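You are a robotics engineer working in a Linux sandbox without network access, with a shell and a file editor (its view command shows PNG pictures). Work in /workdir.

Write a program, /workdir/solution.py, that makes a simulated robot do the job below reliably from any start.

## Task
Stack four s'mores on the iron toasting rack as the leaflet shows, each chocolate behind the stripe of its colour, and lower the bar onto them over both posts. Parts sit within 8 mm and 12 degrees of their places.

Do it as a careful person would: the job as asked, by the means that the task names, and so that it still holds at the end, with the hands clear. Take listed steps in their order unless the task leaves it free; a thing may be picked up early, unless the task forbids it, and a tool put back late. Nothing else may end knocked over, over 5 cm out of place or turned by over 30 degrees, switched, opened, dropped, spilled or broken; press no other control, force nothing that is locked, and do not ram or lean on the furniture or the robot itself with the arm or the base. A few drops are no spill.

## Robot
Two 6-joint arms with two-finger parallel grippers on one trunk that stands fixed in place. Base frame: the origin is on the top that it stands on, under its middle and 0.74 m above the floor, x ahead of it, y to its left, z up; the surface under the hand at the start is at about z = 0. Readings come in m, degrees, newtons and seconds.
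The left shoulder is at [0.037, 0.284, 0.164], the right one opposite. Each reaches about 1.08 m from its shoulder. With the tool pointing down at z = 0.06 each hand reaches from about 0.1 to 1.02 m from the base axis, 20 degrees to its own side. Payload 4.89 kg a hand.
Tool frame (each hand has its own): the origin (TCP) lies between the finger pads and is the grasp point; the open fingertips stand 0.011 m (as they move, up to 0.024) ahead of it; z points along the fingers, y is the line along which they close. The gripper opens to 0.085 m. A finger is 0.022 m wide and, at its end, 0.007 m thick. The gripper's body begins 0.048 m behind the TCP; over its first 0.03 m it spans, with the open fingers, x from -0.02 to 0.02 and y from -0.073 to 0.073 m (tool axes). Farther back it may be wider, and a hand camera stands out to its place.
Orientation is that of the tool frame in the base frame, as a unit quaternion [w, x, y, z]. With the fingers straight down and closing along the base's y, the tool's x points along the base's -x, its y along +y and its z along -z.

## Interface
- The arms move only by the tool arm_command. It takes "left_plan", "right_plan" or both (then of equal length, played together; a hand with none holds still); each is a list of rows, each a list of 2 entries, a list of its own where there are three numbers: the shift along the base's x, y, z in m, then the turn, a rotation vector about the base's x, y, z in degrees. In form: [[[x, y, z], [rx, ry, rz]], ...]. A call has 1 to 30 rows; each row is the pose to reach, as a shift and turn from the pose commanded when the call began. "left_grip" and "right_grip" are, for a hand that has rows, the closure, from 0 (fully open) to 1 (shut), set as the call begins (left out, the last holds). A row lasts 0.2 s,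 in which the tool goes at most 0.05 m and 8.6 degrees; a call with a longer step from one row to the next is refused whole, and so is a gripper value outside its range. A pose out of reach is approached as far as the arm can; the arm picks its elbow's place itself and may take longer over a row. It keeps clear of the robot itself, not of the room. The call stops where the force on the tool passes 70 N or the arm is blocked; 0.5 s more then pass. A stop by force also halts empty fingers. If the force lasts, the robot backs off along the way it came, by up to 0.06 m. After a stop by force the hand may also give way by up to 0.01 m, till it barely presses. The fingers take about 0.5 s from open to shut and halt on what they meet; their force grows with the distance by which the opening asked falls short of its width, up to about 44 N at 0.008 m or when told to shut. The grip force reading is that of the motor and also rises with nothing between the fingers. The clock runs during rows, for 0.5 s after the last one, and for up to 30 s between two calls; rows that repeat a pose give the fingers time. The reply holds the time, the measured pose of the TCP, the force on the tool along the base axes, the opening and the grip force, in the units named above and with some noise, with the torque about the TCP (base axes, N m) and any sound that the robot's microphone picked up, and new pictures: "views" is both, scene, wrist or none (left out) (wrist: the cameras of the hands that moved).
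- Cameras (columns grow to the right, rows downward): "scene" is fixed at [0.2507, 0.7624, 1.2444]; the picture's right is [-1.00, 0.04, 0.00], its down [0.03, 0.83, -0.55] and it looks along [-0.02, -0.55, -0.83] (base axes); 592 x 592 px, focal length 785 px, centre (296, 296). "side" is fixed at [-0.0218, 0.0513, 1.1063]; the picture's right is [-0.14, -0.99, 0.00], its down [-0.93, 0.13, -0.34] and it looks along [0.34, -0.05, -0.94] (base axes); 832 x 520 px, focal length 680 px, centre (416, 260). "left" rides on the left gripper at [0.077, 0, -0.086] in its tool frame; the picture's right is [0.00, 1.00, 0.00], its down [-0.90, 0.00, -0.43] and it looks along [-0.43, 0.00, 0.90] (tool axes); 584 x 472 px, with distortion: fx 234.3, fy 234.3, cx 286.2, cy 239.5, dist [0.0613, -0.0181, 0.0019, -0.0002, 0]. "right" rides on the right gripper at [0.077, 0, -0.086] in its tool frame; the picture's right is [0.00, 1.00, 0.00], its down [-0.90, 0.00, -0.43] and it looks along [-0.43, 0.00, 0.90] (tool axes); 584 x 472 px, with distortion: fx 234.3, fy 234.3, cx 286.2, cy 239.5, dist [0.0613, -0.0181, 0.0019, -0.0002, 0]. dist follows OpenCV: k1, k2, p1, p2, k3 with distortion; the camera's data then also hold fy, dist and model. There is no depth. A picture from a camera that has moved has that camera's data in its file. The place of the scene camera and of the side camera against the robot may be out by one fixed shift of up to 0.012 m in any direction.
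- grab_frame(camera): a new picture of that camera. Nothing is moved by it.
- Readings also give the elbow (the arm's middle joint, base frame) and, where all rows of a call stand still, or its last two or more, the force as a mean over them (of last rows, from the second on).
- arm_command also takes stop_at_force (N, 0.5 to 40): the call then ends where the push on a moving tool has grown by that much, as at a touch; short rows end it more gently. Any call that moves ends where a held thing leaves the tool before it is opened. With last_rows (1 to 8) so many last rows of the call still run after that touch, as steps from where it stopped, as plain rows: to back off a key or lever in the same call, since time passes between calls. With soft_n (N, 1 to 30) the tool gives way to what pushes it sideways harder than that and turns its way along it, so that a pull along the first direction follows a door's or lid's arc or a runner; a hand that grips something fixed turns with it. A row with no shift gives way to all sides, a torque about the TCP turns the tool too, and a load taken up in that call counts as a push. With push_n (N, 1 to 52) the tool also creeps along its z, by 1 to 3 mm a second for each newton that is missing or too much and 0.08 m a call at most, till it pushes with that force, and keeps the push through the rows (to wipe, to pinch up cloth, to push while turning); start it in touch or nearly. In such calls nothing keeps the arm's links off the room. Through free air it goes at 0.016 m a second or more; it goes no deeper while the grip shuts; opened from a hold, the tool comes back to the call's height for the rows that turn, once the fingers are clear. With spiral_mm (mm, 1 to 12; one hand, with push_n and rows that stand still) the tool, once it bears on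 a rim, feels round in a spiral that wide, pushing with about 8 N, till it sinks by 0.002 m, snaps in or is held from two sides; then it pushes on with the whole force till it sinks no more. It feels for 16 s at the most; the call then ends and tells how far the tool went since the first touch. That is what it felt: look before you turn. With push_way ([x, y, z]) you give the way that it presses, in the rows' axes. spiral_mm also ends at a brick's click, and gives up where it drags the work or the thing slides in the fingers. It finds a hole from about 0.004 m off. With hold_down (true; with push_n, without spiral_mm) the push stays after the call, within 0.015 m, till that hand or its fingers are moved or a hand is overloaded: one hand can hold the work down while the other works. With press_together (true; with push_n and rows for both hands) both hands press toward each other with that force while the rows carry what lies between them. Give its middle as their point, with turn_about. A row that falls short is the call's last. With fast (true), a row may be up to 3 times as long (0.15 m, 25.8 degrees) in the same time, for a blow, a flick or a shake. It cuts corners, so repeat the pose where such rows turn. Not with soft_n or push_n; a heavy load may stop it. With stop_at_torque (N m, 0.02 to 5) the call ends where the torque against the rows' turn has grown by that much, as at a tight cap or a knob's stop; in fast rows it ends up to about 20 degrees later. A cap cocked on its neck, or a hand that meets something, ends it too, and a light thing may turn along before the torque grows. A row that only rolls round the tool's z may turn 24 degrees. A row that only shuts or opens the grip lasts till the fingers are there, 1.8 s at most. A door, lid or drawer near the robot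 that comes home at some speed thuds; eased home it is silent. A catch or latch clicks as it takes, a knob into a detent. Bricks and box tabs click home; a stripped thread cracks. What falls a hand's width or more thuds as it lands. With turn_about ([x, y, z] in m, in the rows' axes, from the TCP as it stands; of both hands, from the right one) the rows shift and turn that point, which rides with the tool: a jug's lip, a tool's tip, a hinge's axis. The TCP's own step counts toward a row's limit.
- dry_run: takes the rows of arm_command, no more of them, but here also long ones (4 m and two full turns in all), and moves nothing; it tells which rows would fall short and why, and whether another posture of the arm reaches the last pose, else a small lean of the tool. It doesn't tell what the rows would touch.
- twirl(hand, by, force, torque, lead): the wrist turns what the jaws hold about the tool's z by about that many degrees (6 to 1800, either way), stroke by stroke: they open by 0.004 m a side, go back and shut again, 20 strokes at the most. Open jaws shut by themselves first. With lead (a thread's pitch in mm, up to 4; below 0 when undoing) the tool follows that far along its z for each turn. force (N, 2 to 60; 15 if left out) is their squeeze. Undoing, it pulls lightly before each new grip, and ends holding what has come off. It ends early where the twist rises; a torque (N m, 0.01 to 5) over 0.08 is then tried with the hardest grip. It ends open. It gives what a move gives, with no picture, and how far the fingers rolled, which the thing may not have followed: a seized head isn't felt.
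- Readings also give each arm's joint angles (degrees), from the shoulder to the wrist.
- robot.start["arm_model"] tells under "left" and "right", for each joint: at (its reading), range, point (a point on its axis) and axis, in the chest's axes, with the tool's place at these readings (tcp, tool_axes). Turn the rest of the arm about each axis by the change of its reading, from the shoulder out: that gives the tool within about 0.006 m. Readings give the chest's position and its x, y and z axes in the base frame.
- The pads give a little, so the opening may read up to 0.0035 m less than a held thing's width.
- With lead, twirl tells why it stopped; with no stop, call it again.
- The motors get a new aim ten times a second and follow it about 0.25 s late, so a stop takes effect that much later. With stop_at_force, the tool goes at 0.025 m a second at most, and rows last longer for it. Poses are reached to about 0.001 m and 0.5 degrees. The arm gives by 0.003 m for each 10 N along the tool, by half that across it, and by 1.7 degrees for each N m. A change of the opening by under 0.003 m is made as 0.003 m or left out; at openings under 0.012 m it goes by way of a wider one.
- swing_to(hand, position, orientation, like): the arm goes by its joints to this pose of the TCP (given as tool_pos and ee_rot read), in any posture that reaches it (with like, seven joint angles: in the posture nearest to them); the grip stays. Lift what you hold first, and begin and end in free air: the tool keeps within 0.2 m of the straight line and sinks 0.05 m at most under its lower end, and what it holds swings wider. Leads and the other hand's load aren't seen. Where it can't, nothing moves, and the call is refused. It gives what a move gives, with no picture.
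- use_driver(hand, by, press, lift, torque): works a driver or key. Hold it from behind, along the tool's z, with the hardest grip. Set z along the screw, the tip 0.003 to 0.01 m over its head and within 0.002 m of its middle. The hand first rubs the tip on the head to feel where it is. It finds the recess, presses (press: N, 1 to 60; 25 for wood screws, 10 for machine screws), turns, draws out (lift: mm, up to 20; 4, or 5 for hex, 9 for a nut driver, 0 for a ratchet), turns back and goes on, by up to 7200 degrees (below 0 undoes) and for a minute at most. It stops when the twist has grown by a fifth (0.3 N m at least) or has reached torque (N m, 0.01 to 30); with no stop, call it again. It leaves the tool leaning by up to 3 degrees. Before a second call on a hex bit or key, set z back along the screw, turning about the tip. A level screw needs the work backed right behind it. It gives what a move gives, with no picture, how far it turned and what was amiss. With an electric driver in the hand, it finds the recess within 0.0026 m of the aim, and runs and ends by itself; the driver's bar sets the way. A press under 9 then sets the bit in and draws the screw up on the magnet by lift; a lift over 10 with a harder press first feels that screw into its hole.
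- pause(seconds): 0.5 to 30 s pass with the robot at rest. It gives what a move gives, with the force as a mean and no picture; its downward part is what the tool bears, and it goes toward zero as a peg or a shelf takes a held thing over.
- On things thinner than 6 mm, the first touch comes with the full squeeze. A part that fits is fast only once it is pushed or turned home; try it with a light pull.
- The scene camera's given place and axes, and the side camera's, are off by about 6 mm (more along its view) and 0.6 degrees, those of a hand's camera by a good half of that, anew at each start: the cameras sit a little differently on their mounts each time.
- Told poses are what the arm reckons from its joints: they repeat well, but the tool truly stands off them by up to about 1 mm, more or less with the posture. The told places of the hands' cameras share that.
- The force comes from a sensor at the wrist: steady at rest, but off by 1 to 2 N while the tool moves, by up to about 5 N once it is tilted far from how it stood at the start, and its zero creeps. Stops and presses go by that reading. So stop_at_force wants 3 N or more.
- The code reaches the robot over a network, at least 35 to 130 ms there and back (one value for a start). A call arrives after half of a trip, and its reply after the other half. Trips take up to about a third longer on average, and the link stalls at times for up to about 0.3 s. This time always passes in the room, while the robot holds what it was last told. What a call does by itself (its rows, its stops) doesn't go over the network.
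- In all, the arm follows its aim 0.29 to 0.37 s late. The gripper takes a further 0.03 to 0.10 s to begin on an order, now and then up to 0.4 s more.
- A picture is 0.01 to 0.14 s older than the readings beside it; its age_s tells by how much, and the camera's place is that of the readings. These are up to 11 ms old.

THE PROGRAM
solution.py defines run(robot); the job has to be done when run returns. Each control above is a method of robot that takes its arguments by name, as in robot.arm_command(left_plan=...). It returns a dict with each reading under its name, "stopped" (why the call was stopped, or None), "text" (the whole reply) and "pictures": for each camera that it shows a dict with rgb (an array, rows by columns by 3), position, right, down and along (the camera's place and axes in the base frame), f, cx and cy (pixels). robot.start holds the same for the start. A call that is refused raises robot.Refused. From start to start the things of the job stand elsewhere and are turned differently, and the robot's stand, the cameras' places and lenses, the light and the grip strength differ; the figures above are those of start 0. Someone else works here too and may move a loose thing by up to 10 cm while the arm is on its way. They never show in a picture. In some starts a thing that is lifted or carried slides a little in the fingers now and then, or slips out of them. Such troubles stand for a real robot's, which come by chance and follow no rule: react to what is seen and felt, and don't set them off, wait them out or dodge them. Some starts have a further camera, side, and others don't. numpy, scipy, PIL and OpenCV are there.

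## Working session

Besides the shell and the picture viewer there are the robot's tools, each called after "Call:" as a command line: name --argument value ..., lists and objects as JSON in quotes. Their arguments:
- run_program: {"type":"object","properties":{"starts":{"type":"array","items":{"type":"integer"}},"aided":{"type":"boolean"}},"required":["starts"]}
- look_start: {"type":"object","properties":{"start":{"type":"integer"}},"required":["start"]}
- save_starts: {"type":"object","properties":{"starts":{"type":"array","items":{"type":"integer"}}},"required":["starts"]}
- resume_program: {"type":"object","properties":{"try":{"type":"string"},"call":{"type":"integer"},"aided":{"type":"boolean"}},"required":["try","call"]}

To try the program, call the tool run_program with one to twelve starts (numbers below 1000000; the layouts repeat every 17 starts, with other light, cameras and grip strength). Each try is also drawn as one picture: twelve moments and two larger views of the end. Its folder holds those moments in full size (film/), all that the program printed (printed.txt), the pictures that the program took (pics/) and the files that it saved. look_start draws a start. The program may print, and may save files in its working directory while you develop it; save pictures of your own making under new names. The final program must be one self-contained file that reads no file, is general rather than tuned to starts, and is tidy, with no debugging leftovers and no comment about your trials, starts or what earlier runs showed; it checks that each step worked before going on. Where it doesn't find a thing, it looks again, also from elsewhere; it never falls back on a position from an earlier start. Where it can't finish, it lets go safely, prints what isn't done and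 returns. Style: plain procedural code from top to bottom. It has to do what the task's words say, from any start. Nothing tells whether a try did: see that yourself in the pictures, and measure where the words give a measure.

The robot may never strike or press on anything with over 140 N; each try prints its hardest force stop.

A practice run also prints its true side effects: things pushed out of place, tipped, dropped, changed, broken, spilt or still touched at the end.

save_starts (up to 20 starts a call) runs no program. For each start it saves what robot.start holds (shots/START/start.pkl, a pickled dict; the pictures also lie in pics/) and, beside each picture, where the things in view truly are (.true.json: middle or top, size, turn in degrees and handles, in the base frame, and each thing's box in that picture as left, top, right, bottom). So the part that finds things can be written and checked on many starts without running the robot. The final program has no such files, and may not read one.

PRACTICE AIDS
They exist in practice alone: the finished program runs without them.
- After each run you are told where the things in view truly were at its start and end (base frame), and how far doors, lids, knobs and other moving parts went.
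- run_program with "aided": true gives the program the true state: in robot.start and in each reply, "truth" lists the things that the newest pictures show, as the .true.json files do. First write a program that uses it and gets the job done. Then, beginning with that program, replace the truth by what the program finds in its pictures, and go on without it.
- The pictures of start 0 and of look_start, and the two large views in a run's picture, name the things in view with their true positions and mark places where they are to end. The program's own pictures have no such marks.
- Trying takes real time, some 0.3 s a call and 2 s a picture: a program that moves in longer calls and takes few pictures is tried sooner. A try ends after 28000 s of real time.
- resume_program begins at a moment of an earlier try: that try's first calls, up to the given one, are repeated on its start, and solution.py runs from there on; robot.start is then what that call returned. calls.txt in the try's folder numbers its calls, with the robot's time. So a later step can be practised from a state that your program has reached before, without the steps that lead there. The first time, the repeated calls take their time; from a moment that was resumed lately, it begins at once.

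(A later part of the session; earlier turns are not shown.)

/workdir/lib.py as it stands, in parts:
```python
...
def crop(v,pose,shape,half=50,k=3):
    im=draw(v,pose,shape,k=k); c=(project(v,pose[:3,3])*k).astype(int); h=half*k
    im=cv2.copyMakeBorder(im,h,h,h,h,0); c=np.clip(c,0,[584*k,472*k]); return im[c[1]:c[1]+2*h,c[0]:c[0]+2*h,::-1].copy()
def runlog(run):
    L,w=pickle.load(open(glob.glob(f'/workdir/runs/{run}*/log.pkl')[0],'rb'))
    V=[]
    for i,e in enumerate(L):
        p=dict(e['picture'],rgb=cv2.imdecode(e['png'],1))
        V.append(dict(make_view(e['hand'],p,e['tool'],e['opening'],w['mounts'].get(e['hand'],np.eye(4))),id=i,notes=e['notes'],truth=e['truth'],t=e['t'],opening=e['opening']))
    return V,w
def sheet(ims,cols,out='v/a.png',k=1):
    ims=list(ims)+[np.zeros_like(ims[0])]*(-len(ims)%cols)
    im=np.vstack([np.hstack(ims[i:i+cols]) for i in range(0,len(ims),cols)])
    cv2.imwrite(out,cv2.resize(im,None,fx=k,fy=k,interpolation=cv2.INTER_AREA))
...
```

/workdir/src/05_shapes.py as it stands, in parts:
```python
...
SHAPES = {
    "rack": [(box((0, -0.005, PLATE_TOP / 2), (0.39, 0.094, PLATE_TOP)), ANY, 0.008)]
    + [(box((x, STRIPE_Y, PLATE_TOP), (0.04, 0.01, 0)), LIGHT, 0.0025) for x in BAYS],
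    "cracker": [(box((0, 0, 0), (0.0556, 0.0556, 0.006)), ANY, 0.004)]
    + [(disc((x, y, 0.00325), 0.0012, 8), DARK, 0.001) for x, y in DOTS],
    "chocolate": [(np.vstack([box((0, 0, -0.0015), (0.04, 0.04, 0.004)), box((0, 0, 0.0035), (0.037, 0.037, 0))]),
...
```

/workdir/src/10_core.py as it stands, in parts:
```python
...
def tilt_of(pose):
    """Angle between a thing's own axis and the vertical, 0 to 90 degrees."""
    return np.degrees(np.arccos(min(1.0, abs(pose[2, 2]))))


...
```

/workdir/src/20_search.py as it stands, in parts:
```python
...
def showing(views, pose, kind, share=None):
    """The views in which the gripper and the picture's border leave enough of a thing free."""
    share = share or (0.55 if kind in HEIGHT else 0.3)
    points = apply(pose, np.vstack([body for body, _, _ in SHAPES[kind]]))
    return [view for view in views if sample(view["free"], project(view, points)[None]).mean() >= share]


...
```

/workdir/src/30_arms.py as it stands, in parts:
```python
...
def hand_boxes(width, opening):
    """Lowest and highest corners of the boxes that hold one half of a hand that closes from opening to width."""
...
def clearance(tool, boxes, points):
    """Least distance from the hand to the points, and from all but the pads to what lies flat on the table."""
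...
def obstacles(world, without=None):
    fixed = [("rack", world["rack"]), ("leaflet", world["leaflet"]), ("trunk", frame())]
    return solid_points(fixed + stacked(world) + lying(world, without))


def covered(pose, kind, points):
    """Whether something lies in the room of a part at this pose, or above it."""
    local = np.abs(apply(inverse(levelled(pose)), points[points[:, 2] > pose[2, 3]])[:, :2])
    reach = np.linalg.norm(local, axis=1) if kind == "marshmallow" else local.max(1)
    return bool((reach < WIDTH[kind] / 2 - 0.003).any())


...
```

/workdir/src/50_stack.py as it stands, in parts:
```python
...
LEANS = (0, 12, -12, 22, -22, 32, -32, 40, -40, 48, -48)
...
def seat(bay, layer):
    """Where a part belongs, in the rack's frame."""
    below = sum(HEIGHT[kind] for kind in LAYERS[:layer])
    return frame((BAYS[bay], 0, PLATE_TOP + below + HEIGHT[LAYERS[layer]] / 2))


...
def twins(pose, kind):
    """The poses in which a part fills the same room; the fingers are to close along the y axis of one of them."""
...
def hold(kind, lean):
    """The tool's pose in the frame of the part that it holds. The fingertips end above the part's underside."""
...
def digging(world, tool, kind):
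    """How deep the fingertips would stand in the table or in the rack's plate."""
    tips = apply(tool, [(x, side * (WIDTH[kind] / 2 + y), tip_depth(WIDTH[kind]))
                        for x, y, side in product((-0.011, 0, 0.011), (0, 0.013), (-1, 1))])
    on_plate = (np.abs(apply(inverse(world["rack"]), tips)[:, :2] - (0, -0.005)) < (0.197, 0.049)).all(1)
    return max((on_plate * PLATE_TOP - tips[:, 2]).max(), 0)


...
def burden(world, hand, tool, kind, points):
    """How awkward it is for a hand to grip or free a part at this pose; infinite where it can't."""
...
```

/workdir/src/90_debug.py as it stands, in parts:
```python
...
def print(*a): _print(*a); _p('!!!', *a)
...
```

```bash
cd /workdir; grep -vE "^   (cracker|chocolate|marshmallow) \(" runs/018_start97/log.txt | cut -c1-260 | sed -n 1,95p
```

```text
[ 125s t=58] calibrated left [-0.8  0.1 -3.3] [-0.2  0.3  0.2] (276.0,-2.5,0.0 yaw -91.0 tilt 0)
[ 151s t=83] calibrated right [ 1.9 -1.7 -0.7] [-0.3  0.3  0.2] (276.8,-2.6,0.0 yaw -90.8 tilt 0)
[ 487s t=91] SURVEY to view 14 rack (276.4,-2.6,0.0 yaw -90.9 tilt 0) bar (363.0,-7.8,0.0 yaw 88.6 tilt 0) leaflet (518.6,-56.5,0.0 yaw 0.8 tilt 0) white [np.False_, np.True_, np.False_, np.True_] stacks [0, 0, 0, 0] loose 16 missing [0, 0, 0] 
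[ 514s t=91] JOB right cracker (337.7,-260.0,18.2 yaw 86.5 tilt 0) -> bay 0 (278.3,117.4,9.2 yaw 89.1 tilt 0) lean 0
[ 520s t=126]   see 14 [ 0.2 -0.4  0. ] yaw -0.3 like 0.87  TRUTH-est [-0.9  0.3 -0.3] yaw -0.2 tilt 0
[ 522s t=126]   see 14 [ 0.1 -0.2  0. ] yaw -0.2 like 0.87  TRUTH-est [-0.9  0.3 -0.3] yaw -0.2 tilt 0
[ 528s t=133]   lowered: left -0.2  off [-0.   0.  -0.2] F [0.1, 0.5, 0.7] T [-0.06, 0.01, -0.01]
[ 529s t=133]   see 15 [-0.1  0.   0. ] yaw 0.1 like 0.91  TRUTH-est [-0.8  0.3 -0.3] yaw -0.3 tilt 0
[ 532s t=135]   gripped 53.5 0.0561 8.8 F [0.2, 0.5, 0.7]
[ 542s t=140]   in hand 16 [-0.7 -0.9  0. ] tilt 0.5 like 0.93 grip 8.6  TRUTH-est [-0.5 -0.8  1. ] yaw -0.3 tilt 2
[ 542s t=140]   rack [ 0.3 -0.1  0. ] 0.02 like 0.88
[ 551s t=146]   lowered: left 0.3  off [0.5 0.3 0.3] F [0.0, 0.2, 0.7] T [-0.03, -0.03, 0.02]
[ 556s t=149]   see 17 [ 0.1 -0.4  0. ] yaw -0.4 like 0.85  TRUTH-est [-0.7  0.1 -0.3] yaw 0.3 tilt 0
[ 559s t=149] JOB right cracker (340.7,-337.9,18.2 yaw -86.0 tilt 0) -> bay 1 (277.0,37.4,9.2 yaw 89.1 tilt 0) lean 0
[ 568s t=160]   see 18 [-0.7  0.1  0. ] yaw -0.2 like 0.81  TRUTH-est [ 0.  -0.2 -0.3] yaw 0.2 tilt 0
[ 569s t=160]   see 18 [-0.4  0.   0. ] yaw 0.1 like 0.82  TRUTH-est [ 0.  -0.2 -0.3] yaw 0.2 tilt 0
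[ 576s t=166]   lowered: left 0.1  off [0.3 0.4 0.1] F [0.2, 0.3, 0.6] T [-0.03, 0.01, 0.02]
[ 577s t=166]   see 19 [-0.2  0.3  0. ] yaw 0.1 like 0.93  TRUTH-est [ 0.2 -0.4 -0.3] yaw 0.1 tilt 0
[ 579s t=167]   gripped 53.5 0.0561 6.4 F [0.2, 0.4, 0.8]
[ 589s t=174] !!! Looking again, as the arm was stopped in row 28 (right hand): the held thing left the tool; the commanded pose is now the measured one.
[ 589s t=174]   not holding 0.0 0.0537
[ 626s t=199]   still cracker (339.8,-337.6,18.2 yaw -86.1 tilt 0) views 4 q 0.16 of 0.66 GONE
[ 646s t=199] SURVEY to view 28 rack (276.4,-2.6,0.0 yaw -90.8 tilt 0) bar (363.0,-7.8,0.0 yaw 88.6 tilt 0) leaflet (518.6,-56.5,0.0 yaw 0.8 tilt 0) white [np.False_, np.True_, np.False_, np.True_] stacks [1, 0, 0, 0] loose 15 missing [0, 0, 0] 
[ 668s t=224] JOB right cracker (333.9,262.7,18.2 yaw 77.9 tilt 0) -> bay 3 (274.6,-122.5,9.2 yaw -90.8 tilt 0) lean 0
[ 674s t=230]   see 28 [ 0.6 -0.1  0. ] yaw 0.1 like 0.83  TRUTH-est [-0.5  0.3 -0.3] yaw -0.1 tilt 0
[ 674s t=230]   see 28 [ 0.3 -0.   0. ] yaw 0.1 like 0.83  TRUTH-est [-0.5  0.3 -0.3] yaw -0.1 tilt 0
[ 680s t=236]   lowered: left 0.1  off [0.3 0.1 0.1] F [0.3, 0.1, 0.6] T [0.0, 0.03, 0.02]
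[ 681s t=236]   see 29 [-0.  -0.2  0. ] yaw -0.1 like 0.89  TRUTH-est [-0.5  0.6 -0.3] yaw -0.0 tilt 0
[ 683s t=237]   gripped 53.5 0.0561 7.0 F [0.0, 0.1, 0.9]
[ 700s t=246]   in hand 30 [ 0.5  0.1 -0. ] tilt 0.1 like 0.92 grip 7.0  TRUTH-est [-0.5  0.2  1.1] yaw -0.3 tilt 2
[ 700s t=246]   rack [0.  0.3 0. ] -0.04 like 0.80
[ 708s t=252]   lowered: left 0.2  off [0.4 0.4 0.2] F [-0.1, 0.3, 0.5] T [-0.05, -0.03, 0.01]
[ 713s t=255]   see 31 [0.2 0.3 0. ] yaw 0.1 like 0.93  TRUTH-est [ 0.3 -0.1 -0.3] yaw -0.2 tilt 0
[ 715s t=255] JOB right cracker (338.8,350.8,18.2 yaw 1.5 tilt 0) -> bay 1 (277.0,37.4,9.2 yaw 89.2 tilt 0) lean 0
[ 720s t=262]   see 32 [0.2 0.2 0. ] yaw 0.1 like 0.92  TRUTH-est [ 0.  -0.  -0.3] yaw 0.4 tilt 0
[ 720s t=262]   see 32 [0.1 0.1 0. ] yaw 0.0 like 0.92  TRUTH-est [ 0.  -0.  -0.3] yaw 0.4 tilt 0
[ 725s t=268]   lowered: left -0.3  off [ 0.2  0.3 -0.3] F [0.3, -0.2, 0.5] T [0.02, 0.02, 0.0]
[ 726s t=268]   see 33 [-0.3  0.1  0. ] yaw -0.1 like 0.92  TRUTH-est [ 0.3 -0.1 -0.3] yaw 0.5 tilt 0
[ 728s t=269]   gripped 53.5 0.0561 6.2 F [0.0, -0.1, 0.7]
[ 736s t=275] !!! Looking again, as the arm was stopped in row 27 (right hand): the held thing left the tool; the commanded pose is now the measured one.
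[ 736s t=275]   not holding 0.1 0.0537
[ 772s t=302]   still cracker (338.7,351.1,18.2 yaw 1.5 tilt 0) views 4 q 0.12 of 0.66 GONE
[ 786s t=302] SURVEY to view 42 rack (276.4,-2.7,0.0 yaw -90.8 tilt 0) bar (362.9,-7.8,0.0 yaw 88.6 tilt 0) leaflet (518.6,-56.5,0.0 yaw 0.8 tilt 0) white [np.False_, np.True_, np.False_, np.True_] stacks [1, 0, 0, 1] loose 14 missing [0, 0, 0] 
[ 799s t=319] JOB right cracker (253.1,-275.6,18.2 yaw 4.8 tilt 0) -> bay None (337.7,-260.0,18.2 yaw 86.5 tilt 0) lean 12
[ 805s t=323]   see 42 [-0.3 -0.1  0. ] yaw 0.2 like 0.89  TRUTH-est [ 0.2  0.6 -0.3] yaw 0.0 tilt 0
[ 805s t=323]   see 42 [-0.1 -0.   0. ] yaw 0.1 like 0.89  TRUTH-est [ 0.2  0.6 -0.3] yaw 0.0 tilt 0
[ 810s t=329]   lowered: left -0.3  off [-0.1  1.  -0.3] F [0.6, -0.4, 0.8] T [0.08, 0.06, 0.0]
[ 811s t=329]   see 43 [-0.2 -0.2  0. ] yaw -0.2 like 0.81  TRUTH-est [ 0.4  0.8 -0.3] yaw 0.2 tilt 0
[ 813s t=330]   gripped 53.5 0.0561 6.3 F [0.3, -0.3, 0.3]
[ 823s t=336]   in hand 44 [ 0.1 -0.9  0. ] tilt 0.2 like 0.94 grip 6.7  TRUTH-est [-0.6 -0.1  0.3] yaw 0.5 tilt 0
[ 833s t=342]   lowered: left 0.2  off [0.4 0.2 0.2] F [0.4, -0.1, 0.9] T [0.04, 0.04, 0.0]
[ 837s t=345]   see 45 [0.5 0.1 0. ] yaw 0.1 like 0.89  TRUTH-est [-0.1 -0.1 -0.3] yaw 0.4 tilt 0
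[ 846s t=352] JOB left cracker (246.3,275.6,18.2 yaw 3.8 tilt 0) -> bay None (333.9,262.7,18.2 yaw -102.1 tilt 0) lean 12
[ 853s t=358]   see 46 [-0.2 -0.   0. ] yaw -0.3 like 0.88  TRUTH-est [-0.1  0.4 -0.3] yaw 0.5 tilt 0
[ 853s t=358]   see 46 [-0.1  0.   0. ] yaw -0.1 like 0.88  TRUTH-est [-0.1  0.4 -0.3] yaw 0.5 tilt 0
[ 858s t=364]   lowered: left 0.1  off [0.1 0.1 0.1] F [0.4, 0.2, 0.1] T [-0.04, 0.06, -0.01]
[ 859s t=364]   see 47 [-0.1  0.1  0. ] yaw -0.3 like 0.81  TRUTH-est [ 0.1  0.4 -0.3] yaw 0.8 tilt 0
[ 861s t=365]   gripped 53.5 0.0561 7.1 F [0.4, -0.3, 0.1]
[ 872s t=373]   in hand 48 [ 0.5 -0.4  0.1] tilt 0.1 like 0.96 grip 7.2  TRUTH-est [ 0.4 -0.7  0.1] yaw 0.7 tilt 0
[ 879s t=378]   lowered: left -0.4  off [ 0.1 -0.  -0.4] F [-0.4, 0.3, 0.4] T [-0.04, -0.06, -0.02]
[ 883s t=382]   see 49 [ 0.3 -0.1  0. ] yaw 0.1 like 0.85  TRUTH-est [-0.2 -0.6 -0.3] yaw 0.0 tilt 0
[ 894s t=390] JOB right cracker (256.2,-360.3,18.2 yaw 6.6 tilt 0) -> bay None (253.1,-275.6,18.2 yaw 4.8 tilt 0) lean 12
[ 899s t=395]   see 50 [-0.4 -0.1  0. ] yaw -0.1 like 0.83  TRUTH-est [ 0.2  0.4 -0.3] yaw -0.5 tilt 0
[ 899s t=395]   see 50 [-0.1  0.   0. ] yaw 0.0 like 0.83  TRUTH-est [ 0.2  0.4 -0.3] yaw -0.5 tilt 0
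[ 906s t=401]   lowered: left -0.3  off [ 1.3  0.4 -0.3] F [0.4, -0.3, 0.4] T [0.07, 0.03, 0.01]
[ 907s t=401]   see 51 [0.1 0.  0. ] yaw 0.0 like 0.83  TRUTH-est [ 0.1  0.4 -0.3] yaw -0.5 tilt 0
[ 909s t=402]   gripped 53.5 0.0561 5.8 F [-0.5, -0.4, 1.1]
[ 915s t=406]   in hand 52 [ 0.2 -0.1  0. ] tilt 0.2 like 0.87 grip 6.4  TRUTH-est [-0.   0.2 -0.4] yaw 0.1 tilt 0
[ 925s t=411]   lowered: left -0.1  off [ 0.4 -0.9 -0.1] F [0.4, 0.0, 0.2] T [0.02, 0.03, 0.02]
[ 929s t=414]   see 53 [ 0.5 -0.9  0. ] yaw 0.1 like 0.92  TRUTH-est [ 0.4  0.5 -0.3] yaw 0.1 tilt 0
[ 938s t=421] JOB left cracker (253.0,358.5,18.2 yaw -0.8 tilt 0) -> bay None (246.3,275.6,18.2 yaw 3.8 tilt 0) lean 12
[ 944s t=426]   see 54 [-0.4 -0.1  0. ] yaw -0.4 like 0.90  TRUTH-est [ 0.4  0.6 -0.3] yaw 0.2 tilt 0
[ 945s t=426]   see 54 [-0.1  0.   0. ] yaw -0.1 like 0.90  TRUTH-est [ 0.4  0.6 -0.3] yaw 0.2 tilt 0
[ 950s t=432]   lowered: left -0.5  off [ 0.4 -0.1 -0.5] F [0.6, 0.2, 0.4] T [-0.02, 0.08, 0.01]
[ 951s t=432]   see 55 [-0.1  0.2  0. ] yaw -0.1 like 0.86  TRUTH-est [ 0.5  0.4 -0.3] yaw 0.3 tilt 0
[ 953s t=434]   gripped 53.5 0.0561 5.8 F [0.5, 0.2, 0.3]
[ 958s t=437]   in hand 56 [ 0.6 -0.4  0.1] tilt 0.1 like 0.79 grip 5.8  TRUTH-est [0.5 0.9 0.3] yaw -0.1 tilt 0
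[ 965s t=443]   lowered: left 0.7  off [0.2 0.5 0.7] F [0.4, 0.3, -0.4] T [-0.01, 0.09, 0.01]
[ 969s t=446]   see 57 [0.5 0.9 0. ] yaw -0.5 like 0.87  TRUTH-est [ 0.2  0.5 -0.3] yaw -0.3 tilt 0
[ 972s t=446] !!! Looking again, as no cracker can be brought to the rack.
[1004s t=469] SURVEY to view 66 rack (276.3,-2.6,0.0 yaw -90.9 tilt 0) bar (362.9,-7.7,0.0 yaw 88.6 tilt 0) leaflet (518.6,-56.5,0.0 yaw 0.8 tilt 0) white [np.False_, np.True_, np.False_, np.True_] stacks [1, 1, 0, 1] loose 13 missing [0, 0, 0] 
[1006s t=469] !!! Looking again, as no cracker can be brought to the rack.
[1043s t=499] SURVEY to view 74 rack (276.5,-2.5,0.0 yaw -90.9 tilt 0) bar (362.9,-7.7,0.0 yaw 88.6 tilt 0) leaflet (518.6,-56.5,0.0 yaw 0.8 tilt 0) white [np.False_, np.True_, np.False_, np.True_] stacks [1, 1, 0, 1] loose 13 missing [0, 0, 0] 
[1045s t=499] !!! Looking again, as no cracker can be brought to the rack.
[1084s t=529] SURVEY to view 82 rack (276.4,-2.8,0.0 yaw -90.9 tilt 0) bar (362.9,-7.7,0.0 yaw 88.6 tilt 0) leaflet (518.6,-56.5,0.0 yaw 0.8 tilt 0) white [np.False_, np.True_, np.False_, np.True_] stacks [1, 1, 0, 1] loose 13 missing [0, 0, 0] 
[1085s t=529] !!! Looking again, as no cracker can be brought to the rack.
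[1123s t=558] SURVEY to view 90 rack (276.4,-2.6,0.0 yaw -90.9 tilt 0) bar (362.9,-7.8,0.0 yaw 88.6 tilt 0) leaflet (518.6,-56.5,0.0 yaw 0.8 tilt 0) white [np.False_, np.True_, np.False_, np.True_] stacks [1, 1, 0, 1] loose 13 missing [0, 0, 0] 
[1125s t=558] !!! Looking again, as no cracker can be brought to the rack.
[1167s t=589] SURVEY to view 98 rack (276.3,-2.6,0.0 yaw -90.8 tilt 0) bar (362.8,-7.7,0.0 yaw 88.6 tilt 0) leaflet (518.6,-56.5,0.0 yaw 0.8 tilt 0) white [np.False_, np.True_, np.False_, np.True_] stacks [1, 1, 0, 1] loose 13 missing [0, 0, 0] 
[1168s t=589] !!! Looking again, as no cracker can be brought to the rack.
[1206s t=619] SURVEY to view 106 rack (276.5,-2.6,0.0 yaw -90.8 tilt 0) bar (363.0,-7.9,0.0 yaw 88.6 tilt 0) leaflet (518.6,-56.5,0.0 yaw 0.8 tilt 0) white [np.False_, np.True_, np.False_, np.True_] stacks [1, 1, 0, 1] loose 13 missing [0, 0, 0] 
[1207s t=619] !!! Looking again, as no cracker can be brought to the rack.
[1242s t=647] SURVEY to view 114 rack (276.5,-2.6,0.0 yaw -90.9 tilt 0) bar (362.9,-7.7,0.0 yaw 88.6 tilt 0) leaflet (518.6,-56.5,0.0 yaw 0.8 tilt 0) white [np.False_, np.True_, np.False_, np.True_] stacks [1, 1, 0, 1] loose 13 missing [0, 0, 0] 
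[1243s t=647] !!! Looking again, as no cracker can be brought to the rack.
[1276s t=676] SURVEY to view 122 rack (276.3,-2.7,0.0 yaw -90.9 tilt 0) bar (362.8,-7.8,0.0 yaw 88.6 tilt 0) leaflet (518.6,-56.5,0.0 yaw 0.8 tilt 0) white [np.False_, np.True_, np.False_, np.True_] stacks [1, 1, 0, 1] loose 13 missing [0, 0, 0] 
```

View /workdir/runs/018_start97/film.png

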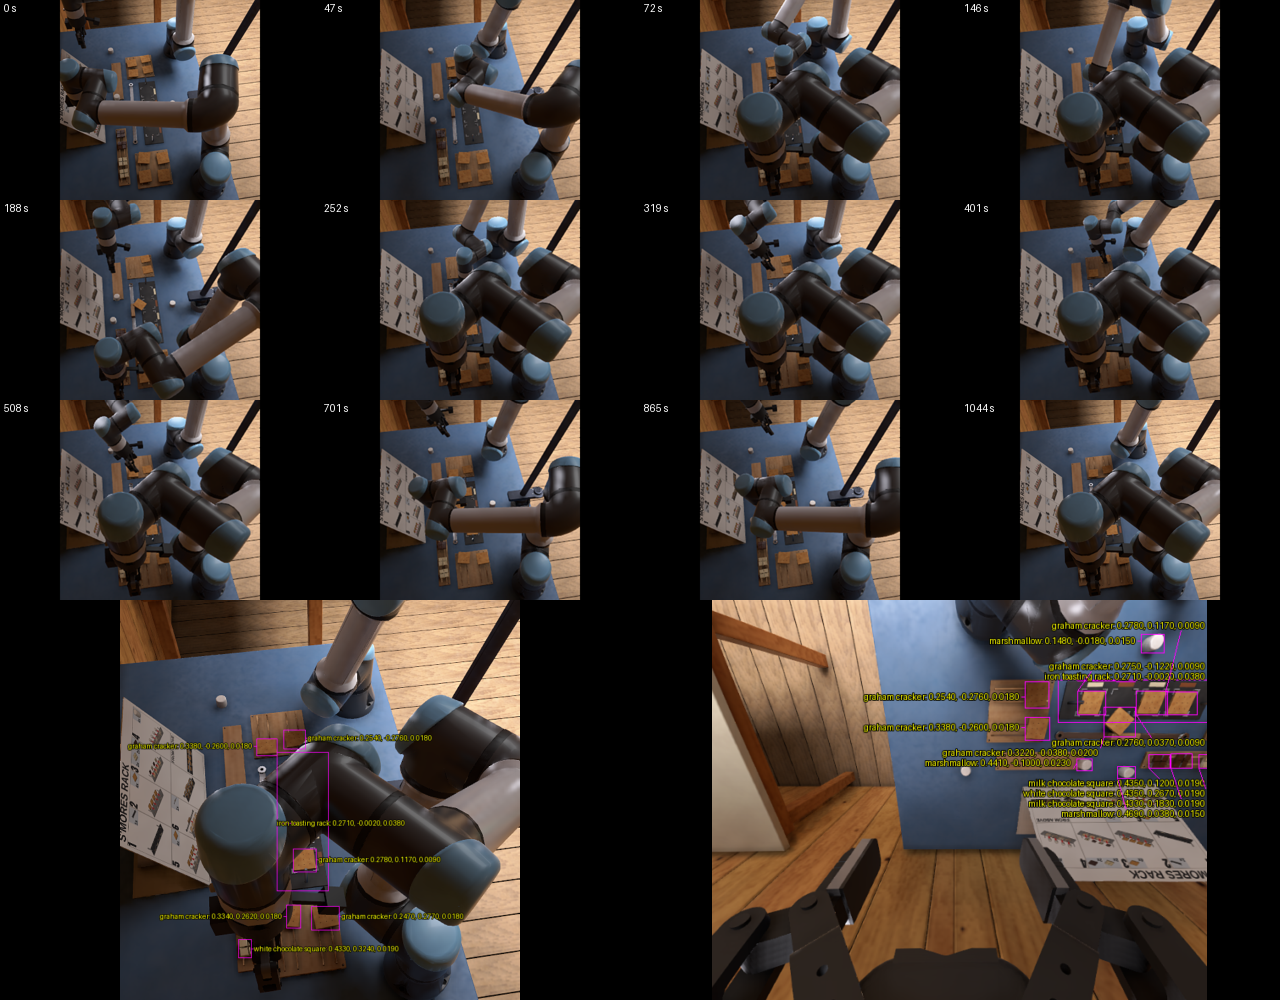

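```bash
cd /workdir && grep -E "^   cracker" runs/018_start97/log.txt | tail -8; cat > /tmp/a.py <<'E'
from lib import *
V,w=runlog('018_start97')
th=[t for t in w['loose'] if t['strayed']]
for t in th: print(t['kind'],t['pose'],tilt_of(t['pose']))
t=th[0]
print([ (x['centre'],x['yaw'],x['tilt']) for x in V[-1]['truth'] if 'graham' in x['name'] and abs(x['centre'][1]+0.038)<0.01])
pts=obstacles(w,t)
print('covered',covered(t['pose'],'cracker',pts), covered(w['rack']@seat(2,0),'cracker',pts))
for lean in LEANS[:7]:
    g=hold('cracker',lean)
    print(lean,[ (round(float(burden(w,'right',p@g,'cracker',pts)),1), round(float(1e3*clearance(p@g,hand_boxes(0.056,0.068),pts)),1),round(float(1e3*digging(w,p@g,'cracker')),1)) for p in twins(t['pose'],'cracker')])
S=showing(V[-8:],t['pose'],'cracker')
sheet([crop(v,t['pose'],SHAPES['cracker'],70,3) for v in S[:6]],3)
E
python3 - < /tmp/a.py
```

```text
   cracker (338.1,-259.6,18.2 yaw 86.8 tilt 0) 77
   cracker (334.6,262.1,18.2 yaw -102.1 tilt 0) 87
   cracker (254.1,-276.4,18.2 yaw 4.6 tilt 0) 102
   cracker (247.4,276.6,18.2 yaw 4.0 tilt 0) 60
   cracker (254.1,-276.6,18.2 yaw 5.6 tilt 0) 102
   cracker (254.0,-276.1,18.2 yaw 4.9 tilt 0) 102
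   cracker (254.1,-276.4,18.2 yaw 4.2 tilt 0) 102
   cracker (253.9,-276.4,18.2 yaw 5.5 tilt 0) 102
cracker [[ 0.59 -0.77 -0.26  0.32]
 [ 0.8   0.6   0.03 -0.04]
 [ 0.13 -0.22  0.97  0.02]
 [ 0.    0.    0.    1.  ]] 15.006370745667358
[([0.322, -0.038, 0.02], 54.0, 17)]
covered True False
0 [(4.1, 1.9, 0.0), (4.5, 1.1, 0.0), (inf, 1.9, 0.0), (4.5, 1.1, 0.0)]
12 [(3.9, 1.9, 0.0), (4.6, 4.4, 0.0), (inf, 6.6, 0.0), (3.5, 1.6, 0.0)]
-12 [(2.7, 6.6, 0.0), (3.5, 1.6, 0.0), (inf, 1.9, 0.0), (4.6, 4.4, 0.0)]
22 [(4.2, 2.6, 0.0), (6.0, 6.4, 0.0), (7.3, 9.9, 0.0), (3.8, 1.7, 0.0)]
-22 [(4.6, 9.9, 0.0), (3.8, 1.7, 0.0), (inf, 2.6, 0.0), (6.0, 6.4, 0.0)]
32 [(5.4, 3.5, 0.0), (9.2, 8.1, 0.0), (9.8, 9.8, 0.0), (5.2, 1.5, 0.0)]
-32 [(7.7, 9.8, 0.0), (5.2, 1.5, 0.0), (inf, 3.5, 0.0), (12.6, 1.2, 0.0)]
```

View /workdir/v/a.png

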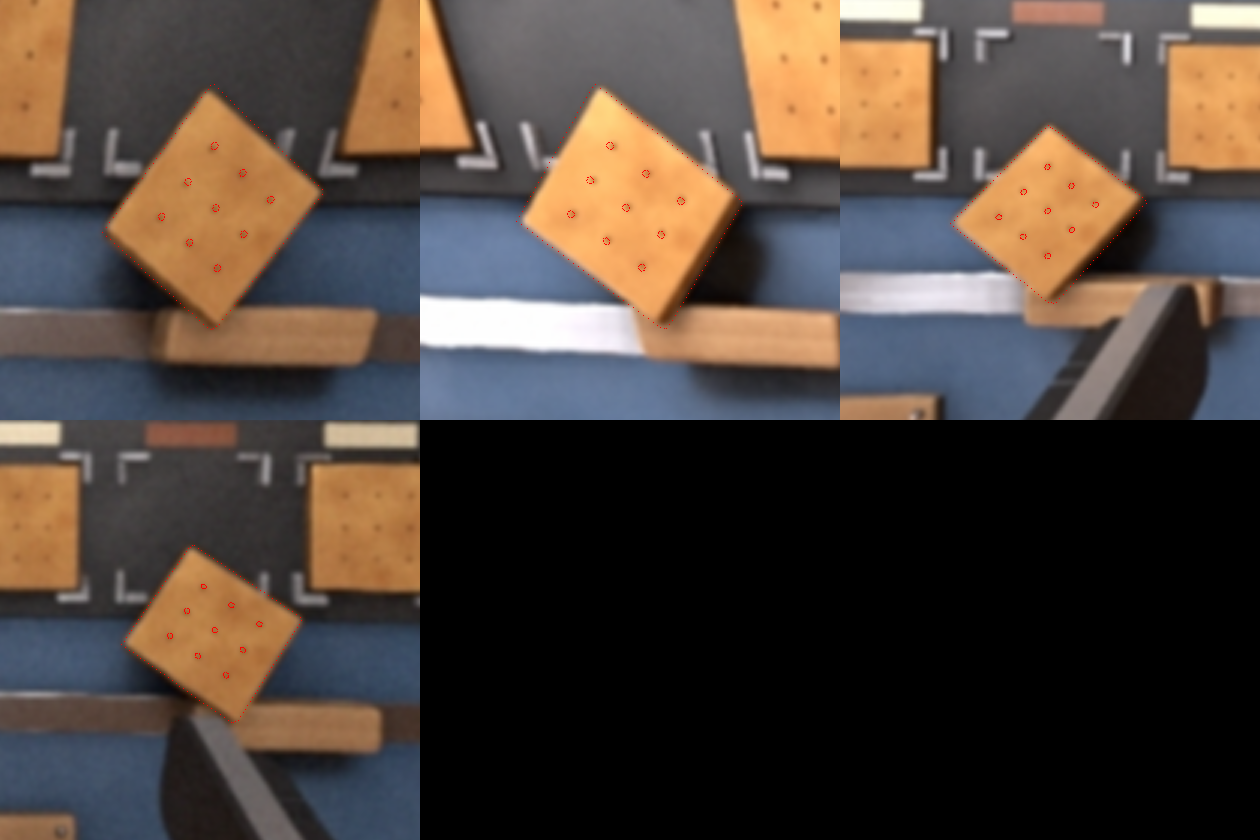

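```bash
cd /workdir && grep -n -E "JOB .* bar" runs/018_start101/log.txt; awk '/JOB .* bar/{f=1} f' runs/018_start101/log.txt | cut -c1-220 | head -120
```

```text
196:[1346s t=777] JOB left bar (365.3,10.1,0.0 yaw 90.6 tilt 0) -> bay None (282.0,-14.9,56.0 yaw 91.7 tilt 0) lean 0
290:[1480s t=927] JOB left bar (365.3,10.3,0.0 yaw 90.4 tilt 0) -> bay None (281.9,-14.9,56.0 yaw 91.6 tilt 0) lean 0
301:[1537s t=995] JOB left bar (365.1,10.3,0.0 yaw 90.5 tilt 0) -> bay None (281.8,-14.9,56.0 yaw 91.6 tilt 0) lean 0
[1346s t=777] JOB left bar (365.3,10.1,0.0 yaw 90.6 tilt 0) -> bay None (282.0,-14.9,56.0 yaw 91.7 tilt 0) lean 0
[1353s t=787]   rack [-0.7 -0.5  0. ] -0.16 like 0.86
[1355s t=790]   eyes 109 [-1.1  0.9 -1.1 -0.3] like 0.72 0.81
[1364s t=802]   see 110 [0.2 0.2 0. ] yaw 0.0 like 0.72 
[1367s t=809]   lowered: left -0.2  off [ 0.2 -0.3 -0.2] F [0.7, 0.8, 0.1] T [-0.1, 0.1, 0.0]
[1368s t=809]   see 111 [-0.   1.5  0. ] yaw 0.0 like 0.62 
[1369s t=811]   gripped 8.0 0.0199 40.0 F [0.0, 0.6, 0.5]
[1371s t=811]   see 112 [0.5 7.6 0. ] yaw 0.1 like 0.64 
[1376s t=815]   rack [-0.3  0.   0. ] -0.11 like 0.94
[1377s t=815]   see 113 [0.8 0.1 0. ] yaw 0.1 like 0.72 
[1381s t=819]   lowered: left 0.1  off [-0.  -0.   0.1] F [0.9, 0.6, -2.5] T [-0.1, 0.12, 0.01]
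[1381s t=819]   bar off [ 0.   0.2 -0.4  0.  -0.1  0.6]
[1381s t=819]   bar off [ 0.   0.2 -0.4  0.  -0.1  0.6]
[1381s t=819]   bar off [ 0.   0.2 -0.4  0.  -0.1  0.6]
[1381s t=819]   bar off [ 0.   0.2 -0.4  0.  -0.1  0.6]
[1381s t=819]   bar off [ 0.   0.2 -0.4  0.  -0.1  0.6]
[1381s t=819]   bar off [ 0.   0.2 -0.4  0.  -0.1  0.6]
[1383s t=822]   lowered: left 9.7 stopped in row 8 (left hand): the force on the tool changed  off [0.3 0.1 9.7] F [0.5, 0.7, -2.3] T [-0.14, 0.08, -0.02]
[1383s t=822]   bar off [ 0.  -0.  75.1  0.  -0.3 74.6]
[1387s t=826]   lowered: left 0.2  off [-0.3  0.   0.2] F [0.6, 0.6, -2.5] T [-0.09, 0.08, 0.0]
[1387s t=826]   bar off [-0.1  0.3  0.7 -0.1 -0.  -0.3]
[1387s t=826]   bar off [-0.1  0.3  0.7 -0.1 -0.  -0.3]
[1387s t=826]   bar off [-0.1  0.3  0.7 -0.1 -0.  -0.3]
[1387s t=826]   bar off [-0.1  0.3  0.7 -0.1 -0.  -0.3]
[1387s t=826]   bar off [-0.1  0.3  0.7 -0.1 -0.  -0.3]
[1387s t=826]   bar off [-0.1  0.3  0.7 -0.1 -0.  -0.3]
[1390s t=828]   lowered: left 9.7 stopped in row 8 (left hand): the force on the tool changed  off [-0.2  0.   9.7] F [0.6, 0.6, -2.3] T [-0.1, 0.07, 0.0]
[1390s t=828]   bar off [-0.   2.5 75.2 -0.   2.1 74.6]
[1394s t=832]   lowered: left 0.1  off [ 0.1 -0.1  0.1] F [0.8, 0.5, -2.8] T [-0.09, 0.11, -0.02]
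[1394s t=832]   bar off [-0.1  0.2  0.4 -0.1 -0.1 -0.1]
[1394s t=832]   bar off [-0.1  0.2  0.4 -0.1 -0.1 -0.1]
[1394s t=832]   bar off [-0.1  0.2  0.4 -0.1 -0.1 -0.1]
[1394s t=832]   bar off [-0.1  0.2  0.4 -0.1 -0.1 -0.1]
[1394s t=832]   bar off [-0.1  0.2  0.4 -0.1 -0.1 -0.1]
[1394s t=832]   bar off [-0.1  0.2  0.4 -0.1 -0.1 -0.1]
[1396s t=834]   lowered: left 9.8 stopped in row 8 (left hand): the force on the tool changed  off [-0.3 -0.2  9.8] F [0.6, 0.8, -2.1] T [-0.18, 0.09, 0.0]
[1396s t=834]   bar off [-0.3 -1.5 75.2 -0.3 -1.8 74.7]
[1400s t=838]   lowered: left 0.4  off [0.3 0.4 0.4] F [0.4, 0.3, -2.7] T [-0.06, 0.06, 0.01]
[1400s t=838]   bar off [ 0.3 -0.1  0.7  0.3 -0.4  0.2]
[1400s t=838]   bar off [ 0.3 -0.1  0.7  0.3 -0.4  0.2]
[1400s t=838]   bar off [ 0.3 -0.1  0.7  0.3 -0.4  0.2]
[1400s t=838]   bar off [ 0.3 -0.1  0.7  0.3 -0.4  0.2]
[1400s t=838]   bar off [ 0.3 -0.1  0.7  0.3 -0.4  0.2]
[1400s t=838]   bar off [ 0.3 -0.1  0.7  0.3 -0.4  0.2]
[1402s t=840]   lowered: left 9.4 stopped in row 7 (left hand): the force on the tool changed  off [ 0.2 -0.2  9.4] F [0.5, 0.9, -2.4] T [-0.17, 0.06, 0.0]
[1402s t=840]   bar off [ 2.1 -0.3 75.1  2.1 -0.6 74.6]
[1406s t=844]   lowered: left 0.6  off [-0.4  0.6  0.6] F [0.5, 0.5, -2.3] T [-0.08, 0.06, -0.01]
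[1406s t=844]   bar off [0.5 0.6 0.9 0.5 0.3 0.4]
[1406s t=844]   bar off [0.5 0.6 0.9 0.5 0.3 0.4]
[1406s t=844]   bar off [0.5 0.6 0.9 0.5 0.3 0.4]
[1406s t=844]   bar off [0.5 0.6 0.9 0.5 0.3 0.4]
[1406s t=844]   bar off [0.5 0.6 0.9 0.5 0.3 0.4]
[1406s t=844]   bar off [0.5 0.6 0.9 0.5 0.3 0.4]
[1408s t=846]   lowered: left 9.3 stopped in row 8 (left hand): the force on the tool changed  off [ 0.  -0.1  9.3] F [0.8, 0.6, -2.4] T [-0.09, 0.11, 0.01]
[1408s t=846]   bar off [-1.6  0.6 75.2 -1.6  0.3 74.7]
[1411s t=850]   lowered: left -0.2  off [ 0.5  0.  -0.2] F [0.6, 0.6, -2.0] T [-0.09, 0.08, 0.0]
[1411s t=850]   bar off [ 0.1  0.1 -0.7  0.1 -1.2  0.3]
[1412s t=851]   bar off [ 0.2  0.1  0.8  0.2  0.8 -0.2]
[1413s t=852]   bar off [ 0.  -0.7  0.   0.  -0.  -1. ]
[1414s t=853]   bar off [-0.4 -0.7 -0.5 -0.4 -0.   1.5]
[1415s t=854]   bar off [-0.5 -0.6  0.7 -0.5  0.1 -0.8]
[1415s t=854]   bar off [-0.5 -0.6  0.7 -0.5  0.1 -0.8]
[1417s t=856]   lowered: left 10.0 stopped in row 8 (left hand): the force on the tool changed  off [-0.7  0.1 10. ] F [0.5, 0.4, -2.6] T [-0.08, 0.06, 0.01]
[1417s t=856]   bar off [ 1.6  2.1 75.7  1.6  2.8 74.2]
[1420s t=861]   lowered: left 0.1  off [ 0.3 -0.4  0.1] F [0.5, 0.7, -2.3] T [-0.12, 0.09, 0.01]
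[1420s t=861]   bar off [-0.5  0.9  0.6 -0.5 -1.5 -0.4]
[1421s t=862]   bar off [-0.3 -0.5 -0.9 -0.3  0.2  1.6]
[1421s t=862]   bar off [-0.3 -0.5 -0.9 -0.3  0.2  1.6]
[1421s t=862]   bar off [-0.3 -0.5 -0.9 -0.3  0.2  1.6]
[1421s t=862]   bar off [-0.3 -0.5 -0.9 -0.3  0.2  1.6]
[1421s t=862]   bar off [-0.3 -0.5 -0.9 -0.3  0.2  1.6]
[1423s t=864]   lowered: left 9.9 stopped in row 8 (left hand): the force on the tool changed  off [-0.6  0.4  9.9] F [0.5, 0.8, -1.3] T [-0.3, 0.07, -0.02]
[1423s t=864]   bar off [-2.1 -2.  75.3 -2.1 -1.3 75.3]
[1427s t=868]   lowered: left 0.2  off [0.7 0.3 0.2] F [0.7, 0.5, -2.2] T [-0.09, 0.09, 0.0]
[1427s t=868]   bar off [ 0.2 -1.1  1.   0.2 -0.4 -0.5]
[1428s t=869]   bar off [ 0.2 -1.1  1.   0.2 -0.4 -0.5]
[1429s t=870]   bar off [-0.2  1.8 -1.6 -0.2 -0.6  0.4]
[1430s t=872]   bar off [-0.3  0.1  1.5 -0.3  0.8 -0. ]
[1431s t=873]   bar off [ 0.6 -0.9 -1.1  0.6 -0.2  0.9]
[1432s t=874]   bar off [-0.5  0.4  1.  -0.5  1.1 -0.5]
[1436s t=877]   lowered: left 10.3 stopped in row 8 (left hand): the force on the tool changed  off [ 0.1  0.  10.3] F [0.5, 0.3, -2.4] T [-0.08, 0.06, -0.01]
[1436s t=877]   bar off [ 2.3 -2.9 75.   2.3 -2.3 74. ]
[1439s t=881]   lowered: left 0.0  off [ 0.5 -0.8  0. ] F [0.8, 0.9, -2.2] T [-0.15, 0.09, -0.01]
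[1439s t=881]   bar off [-0.6  0.7 -1.  -0.6 -1.7  1. ]
[1440s t=882]   bar off [ 0.4 -0.1  0.3  0.4  0.5 -0.7]
[1440s t=882]   bar off [ 0.4 -0.1  0.3  0.4  0.5 -0.7]
[1440s t=882]   bar off [ 0.4 -0.1  0.3  0.4  0.5 -0.7]
[1440s t=882]   bar off [ 0.4 -0.1  0.3  0.4  0.5 -0.7]
[1440s t=882]   bar off [ 0.4 -0.1  0.3  0.4  0.5 -0.7]
[1443s t=884]   lowered: left 10.2 stopped in row 8 (left hand): the force on the tool changed  off [-0.3 -0.1 10.2] F [0.4, 0.7, -2.0] T [-0.15, 0.05, -0.01]
[1443s t=884]   bar off [-1.7  2.2 75.5 -1.7  2.8 74.5]
[1444s t=886] !!! Looking again, as the eyes do not go over the posts.
[1452s t=894]   lowered: left 0.3  off [-0.1  0.   0.3] F [0.1, 0.5, -2.2] T [-0.16, 0.03, -0.02]
[1476s t=921] SURVEY to view 122 rack (281.9,-14.9,0.0 yaw -88.4 tilt 0) bar (365.3,10.3,0.0 yaw 90.4 tilt 0) leaflet (573.1,2.6,0.0 yaw 1.0 tilt 0) white [np.False_, np.True_, np.False_, np.True_] stacks [4, 4, 4, 4] lo
[1480s t=927] JOB left bar (365.3,10.3,0.0 yaw 90.4 tilt 0) -> bay None (281.9,-14.9,56.0 yaw 91.6 tilt 0) lean 0
[1487s t=936]   rack [-0.7 -0.3  0. ] -0.15 like 0.91
[1490s t=939]   eyes 123 [-1.4  0.8 -1.4 -0.3] like 0.72 0.76
[1498s t=952]   see 124 [0.5 0.3 0. ] yaw 0.1 like 0.75 
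[1502s t=958]   lowered: left -0.0  off [-0.2  0.3 -0. ] F [0.3, 0.2, -0.1] T [-0.04, 0.05, 0.01]
[1503s t=958]   see 125 [0.2 0.2 0. ] yaw -0.1 like 0.60 
[1505s t=960]   gripped 8.0 0.0199 40.4 F [0.5, 0.9, -0.2]
[1507s t=960]   see 126 [-0.   1.5  0. ] yaw -0.2 like 0.60 
[1509s t=962] !!! Looking again, as the arm was stopped in row 5 (left hand): the held thing left the tool; the commanded pose is now the measured one.
[1509s t=962]   not holding 0.0 0.0089
[1533s t=989] SURVEY to view 135 rack (281.8,-14.9,0.0 yaw -88.4 tilt 0) bar (365.1,10.3,0.0 yaw 90.5 tilt 0) leaflet (573.1,2.6,0.0 yaw 1.0 tilt 0) white [np.False_, np.True_, np.False_, np.True_] stacks [4, 4, 4, 4] lo
[1537s t=995] JOB left bar (365.1,10.3,0.0 yaw 90.5 tilt 0) -> bay None (281.8,-14.9,56.0 yaw 91.6 tilt 0) lean 0
[1544s t=1005]   rack [-0.4 -0.7  0. ] -0.12 like 0.94
[1547s t=1008]   eyes 136 [-1.2  1.  -1.2 -0.6] like 0.75 0.82
[1555s t=1020]   see 137 [0.2 0.2 0. ] yaw -0.0 like 0.74 
[1558s t=1026]   lowered: left 0.1  off [ 0.1 -0.5  0.1] F [0.5, 0.2, -0.1] T [-0.05, 0.06, -0.02]
[1559s t=1026]   see 138 [0.1 1.4 0. ] yaw 0.1 like 0.59 
[1560s t=1028]   gripped 8.0 0.0199 40.0 F [0.0, 0.4, 0.2]
[1562s t=1028]   see 139 [0.8 1.4 0. ] yaw 0.4 like 0.64 
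[1567s t=1033]   rack [-0.1  0.   0. ] -0.07 like 0.92
[1569s t=1033]   see 140 [0.2 1.5 0. ] yaw -0.3 like 0.68 
[1572s t=1038]   lowered: left -0.5  off [-0.1  0.  -0.5] F [0.7, 0.6, -2.4] T [-0.1, 0.12, -0.01]
[1572s t=1038]   bar off [ 0.2 -0.7 -1.3  0.2  1.1  0.3]
[1573s t=1039]   bar off [ 0.2  1.3 -1.   0.2 -0.9  0.6]
[1574s t=1040]   bar off [ 0.1  0.2  1.3  0.1 -0.   0.3]
[1574s t=1040]   bar off [ 0.1  0.2  1.3  0.1 -0.   0.3]
```

```bash
cd /workdir && for s in 96 92; do echo == $s; grep -B3 -A7 "!!! Look" runs/018_start$s/log.txt | cut -c1-200 | sed 's/rack (.*stacks/stacks/'; done
```

```text
== 96
[ 760s t=314]   lowered: left 0.0  off [-0.2  0.3  0. ] F [-0.4, -0.2, 1.3] T [0.05, -0.04, 0.0]
[ 762s t=314]   see 43 [-0.2  0.3  0. ] yaw 0.2 like 0.68  TRUTH-est [1.7 0.5 0.5] yaw -0.4 tilt 0
[ 763s t=315]   gripped 37.5 0.0401 6.1 F [-0.5, -0.1, 1.7]
[ 767s t=318] !!! Looking again, as the arm was stopped in row 10 (right hand): the held thing left the tool; the commanded pose is now the measured one.
[ 767s t=318]   not holding 0.0 0.0365
[ 803s t=346]   still chocolate (436.3,332.5,18.5 yaw 85.4 tilt 0) views 3 q 0.39 of 0.66 GONE
[ 813s t=346] SURVEY to view 52 rack (230.0,18.6,0.0 yaw -93.5 tilt 0) bar (315.5,14.7,0.0 yaw 90.6 tilt 0) leaflet (559.7,135.8,0.0 yaw -5.0 tilt 0) white [np.False_, np.True_, np.False_, np.True_] s
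   chocolate (427.1,312.6,18.5 yaw 76.2 tilt 0) 147
[ 828s t=360] JOB right chocolate (427.1,312.6,18.5 yaw 76.2 tilt 0) -> bay 3 (222.6,-101.2,16.0 yaw -93.5 tilt 0) lean 0
[ 834s t=367]   see 52 [-1.1 -0.1  0. ] yaw 1.2 like 0.82  TRUTH-est [2.  0.5 0.5] yaw -0.4 tilt 0
[ 834s t=367]   see 52 [-0.6  0.   0. ] yaw 0.9 like 0.82  TRUTH-est [2.  0.5 0.5] yaw -0.4 tilt 0
--
[ 889s t=404]   see 57 [ 0.1 -0.3  0. ] yaw -0.4 like 0.75  TRUTH-est [1.1 0.1 0.5] yaw -0.2 tilt 0
[ 891s t=406]   gripped 37.5 0.0401 5.6 F [1.1, -0.3, 1.0]
[ 899s t=412]   in hand NONE 58 like 0.43  TRUTH-est [ 0.8  0.8 -3.2] yaw 0.4 tilt 1
[ 899s t=412] !!! Looking again, as the chocolate has slid in the fingers.
[ 915s t=422]   lowered: left 2.8 stopped in row 25 (right hand): the force on the tool change off [0.2 0.3 2.8] F [0.4, -0.1, 1.3] T [0.03, 0.11, 0.01]
[ 946s t=449] SURVEY to view 67 rack (230.1,18.3,0.0 yaw -93.6 tilt 0) bar (315.4,14.7,0.0 yaw 90.6 tilt 0) leaflet (559.7,135.8,0.0 yaw -5.0 tilt 0) white [np.False_, np.True_, np.False_, np.True_] s
   chocolate (434.3,192.8,18.5 yaw -0.8 tilt 0) 25
[ 954s t=456] JOB right chocolate (435.4,126.0,18.5 yaw 3.4 tilt 0) -> bay 2 (227.6,-21.6,16.0 yaw 86.4 tilt 0) lean 0
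[ 959s t=460]   see 67 [-0.5  0.5  0. ] yaw 0.8 like 0.80  TRUTH-est [1.2 0.5 0.5] yaw -0.2 tilt 0
[ 960s t=460]   see 67 [-0.2  0.3  0. ] yaw 0.4 like 0.80  TRUTH-est [1.2 0.5 0.5] yaw -0.2 tilt 0
[ 965s t=466]   lowered: left -0.2  off [ 0.2  0.3 -0.2] F [0.5, 0.5, 0.7] T [-0.06, 0.09, 0.01]
== 92
[ 514s t=131]   lowered: left 0.1  off [ 0.9 -0.4  0.1] F [0.0, 0.1, 0.3] T [-0.02, 0.0, 0.02]
[ 516s t=131]   see 15 [0.1 0.  0. ] yaw 0.1 like 0.90  TRUTH-est [-0.2 -1.1 -0.3] yaw 0.5 tilt 0
[ 518s t=132]   gripped 53.5 0.056 4.2 F [0.1, -0.2, 0.1]
[ 522s t=136] !!! Looking again, as the arm was stopped in row 14 (right hand): the held thing left the tool; the commanded pose is now the measured one.
[ 522s t=136]   not holding 0.2 0.054
[ 557s t=161]   still cracker (338.2,-276.9,18.2 yaw 82.5 tilt 0) views 3 q 0.12 of 0.66 GONE
[ 570s t=161] SURVEY to view 24 rack (147.2,-19.3,0.0 yaw 78.5 tilt 0) bar (326.2,-20.8,0.0 yaw 104.8 tilt 0) leaflet (530.2,26.4,0.0 yaw 0.7 tilt 0) white [np.False_, np.True_, np.False_, np.True_] s
   cracker (153.9,-142.3,11.2 yaw 79.5 tilt 0) 119
[ 588s t=180] JOB right cracker (153.9,-142.3,11.2 yaw 169.5 tilt 0) -> bay 0 (123.2,-136.9,9.2 yaw 78.5 tilt 0) lean 0
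[ 599s t=190]   see 24 [-0.5 -0.5  0. ] yaw 0.2 like 0.93  TRUTH-est [ 1.6 -0.2  1.7] yaw 0.3 tilt 0
[ 600s t=190]   see 24 [-0.1 -0.   0. ] yaw 0.2 like 0.93  TRUTH-est [ 1.6 -0.2  1.7] yaw 0.2 tilt 0
--
[1011s t=514]   lowered: left -0.3  off [ 0.1 -0.5 -0.3] F [0.2, 0.1, -0.2] T [-0.01, 0.03, 0.01]
[1012s t=514]   see 73 [-0.4  0.4  0. ] yaw 0.0 like 0.91  TRUTH-est [ 52.6 103.9   1. ] yaw 2.2 tilt 90
[1014s t=515]   gripped 29.2 0.0293 1.4 F [0.1, 0.2, 0.9]
[1018s t=517] !!! Looking again, as the arm was stopped in row 8 (right hand): the held thing left the tool; the commanded pose is now the measured one.
[1029s t=526]   lowered: left 0.3  off [-0.2  0.5  0.3] F [0.9, -0.2, 0.4] T [0.01, 0.09, 0.0]
[1062s t=550] SURVEY to view 82 rack (147.2,-19.3,0.0 yaw 78.5 tilt 0) bar (326.1,-20.8,0.0 yaw 104.8 tilt 0) leaflet (530.2,26.4,0.0 yaw 0.7 tilt 0) white [np.False_, np.True_, np.False_, np.True_] s
   marshmallow (493.9,-309.7,16.4 yaw 0.2 tilt 83) 145
[1072s t=559] JOB right marshmallow (479.7,-17.3,15.0 yaw -2.7 tilt 0) -> bay 0 (123.1,-136.9,34.5 yaw 78.5 tilt 0) lean 0
[1091s t=580]   soft 29.3
[1092s t=580]   see 82 [1.  0.1 0. ] yaw 0.0 like 0.95  TRUTH-est [-1.6  0.2  0. ] yaw -36.3 tilt 0
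[1092s t=580]   see 82 [ 0.7 -0.   0. ] yaw 0.0 like 0.95  TRUTH-est [-1.7  0.3  0. ] yaw -37.2 tilt 0
--
[1237s t=698]   lowered: left -0.2  off [-0.   0.5 -0.2] F [0.5, -0.4, 2.7] T [0.03, -0.26, -0.06]
[1239s t=698]   see 95 [-0. -0.  0.] yaw -0.5 like 0.76  TRUTH-est [ 0.1  0.1 -0.2] yaw 0.6 tilt 90
[1240s t=700]   gripped 29.2 0.0296 0.9 F [0.7, -0.3, 2.8]
[1245s t=704] !!! Looking again, as the arm was stopped in row 17 (right hand): the held thing left the tool; the commanded pose is now the measured one.
[1246s t=704]   in hand NONE 96 like 0.20  TRUTH-est [-15.7 109.7 -69. ] yaw 33.5 tilt 90
[1246s t=704]   not holding 0.1 0.0289
[1272s t=730]   still marshmallow (493.9,-309.1,16.2 yaw -3.6 tilt 86) views 3 q 0.01 of 0.66 GONE
[1281s t=730] SURVEY to view 105 rack (147.2,-19.4,0.0 yaw 78.5 tilt 0) bar (326.2,-20.9,0.0 yaw 104.8 tilt 0) leaflet (530.2,26.4,0.0 yaw 0.7 tilt 0) white [np.False_, np.True_, np.False_, np.True_] 
   marshmallow (353.0,54.3,15.5 yaw 123.5 tilt 89) 162
[1287s t=739] JOB right marshmallow (353.0,54.3,15.5 yaw 18.6 tilt 89) -> bay 2 (155.2,19.8,34.5 yaw 48.5 tilt 0) lean 48
[1298s t=761]   soft 29.3
```

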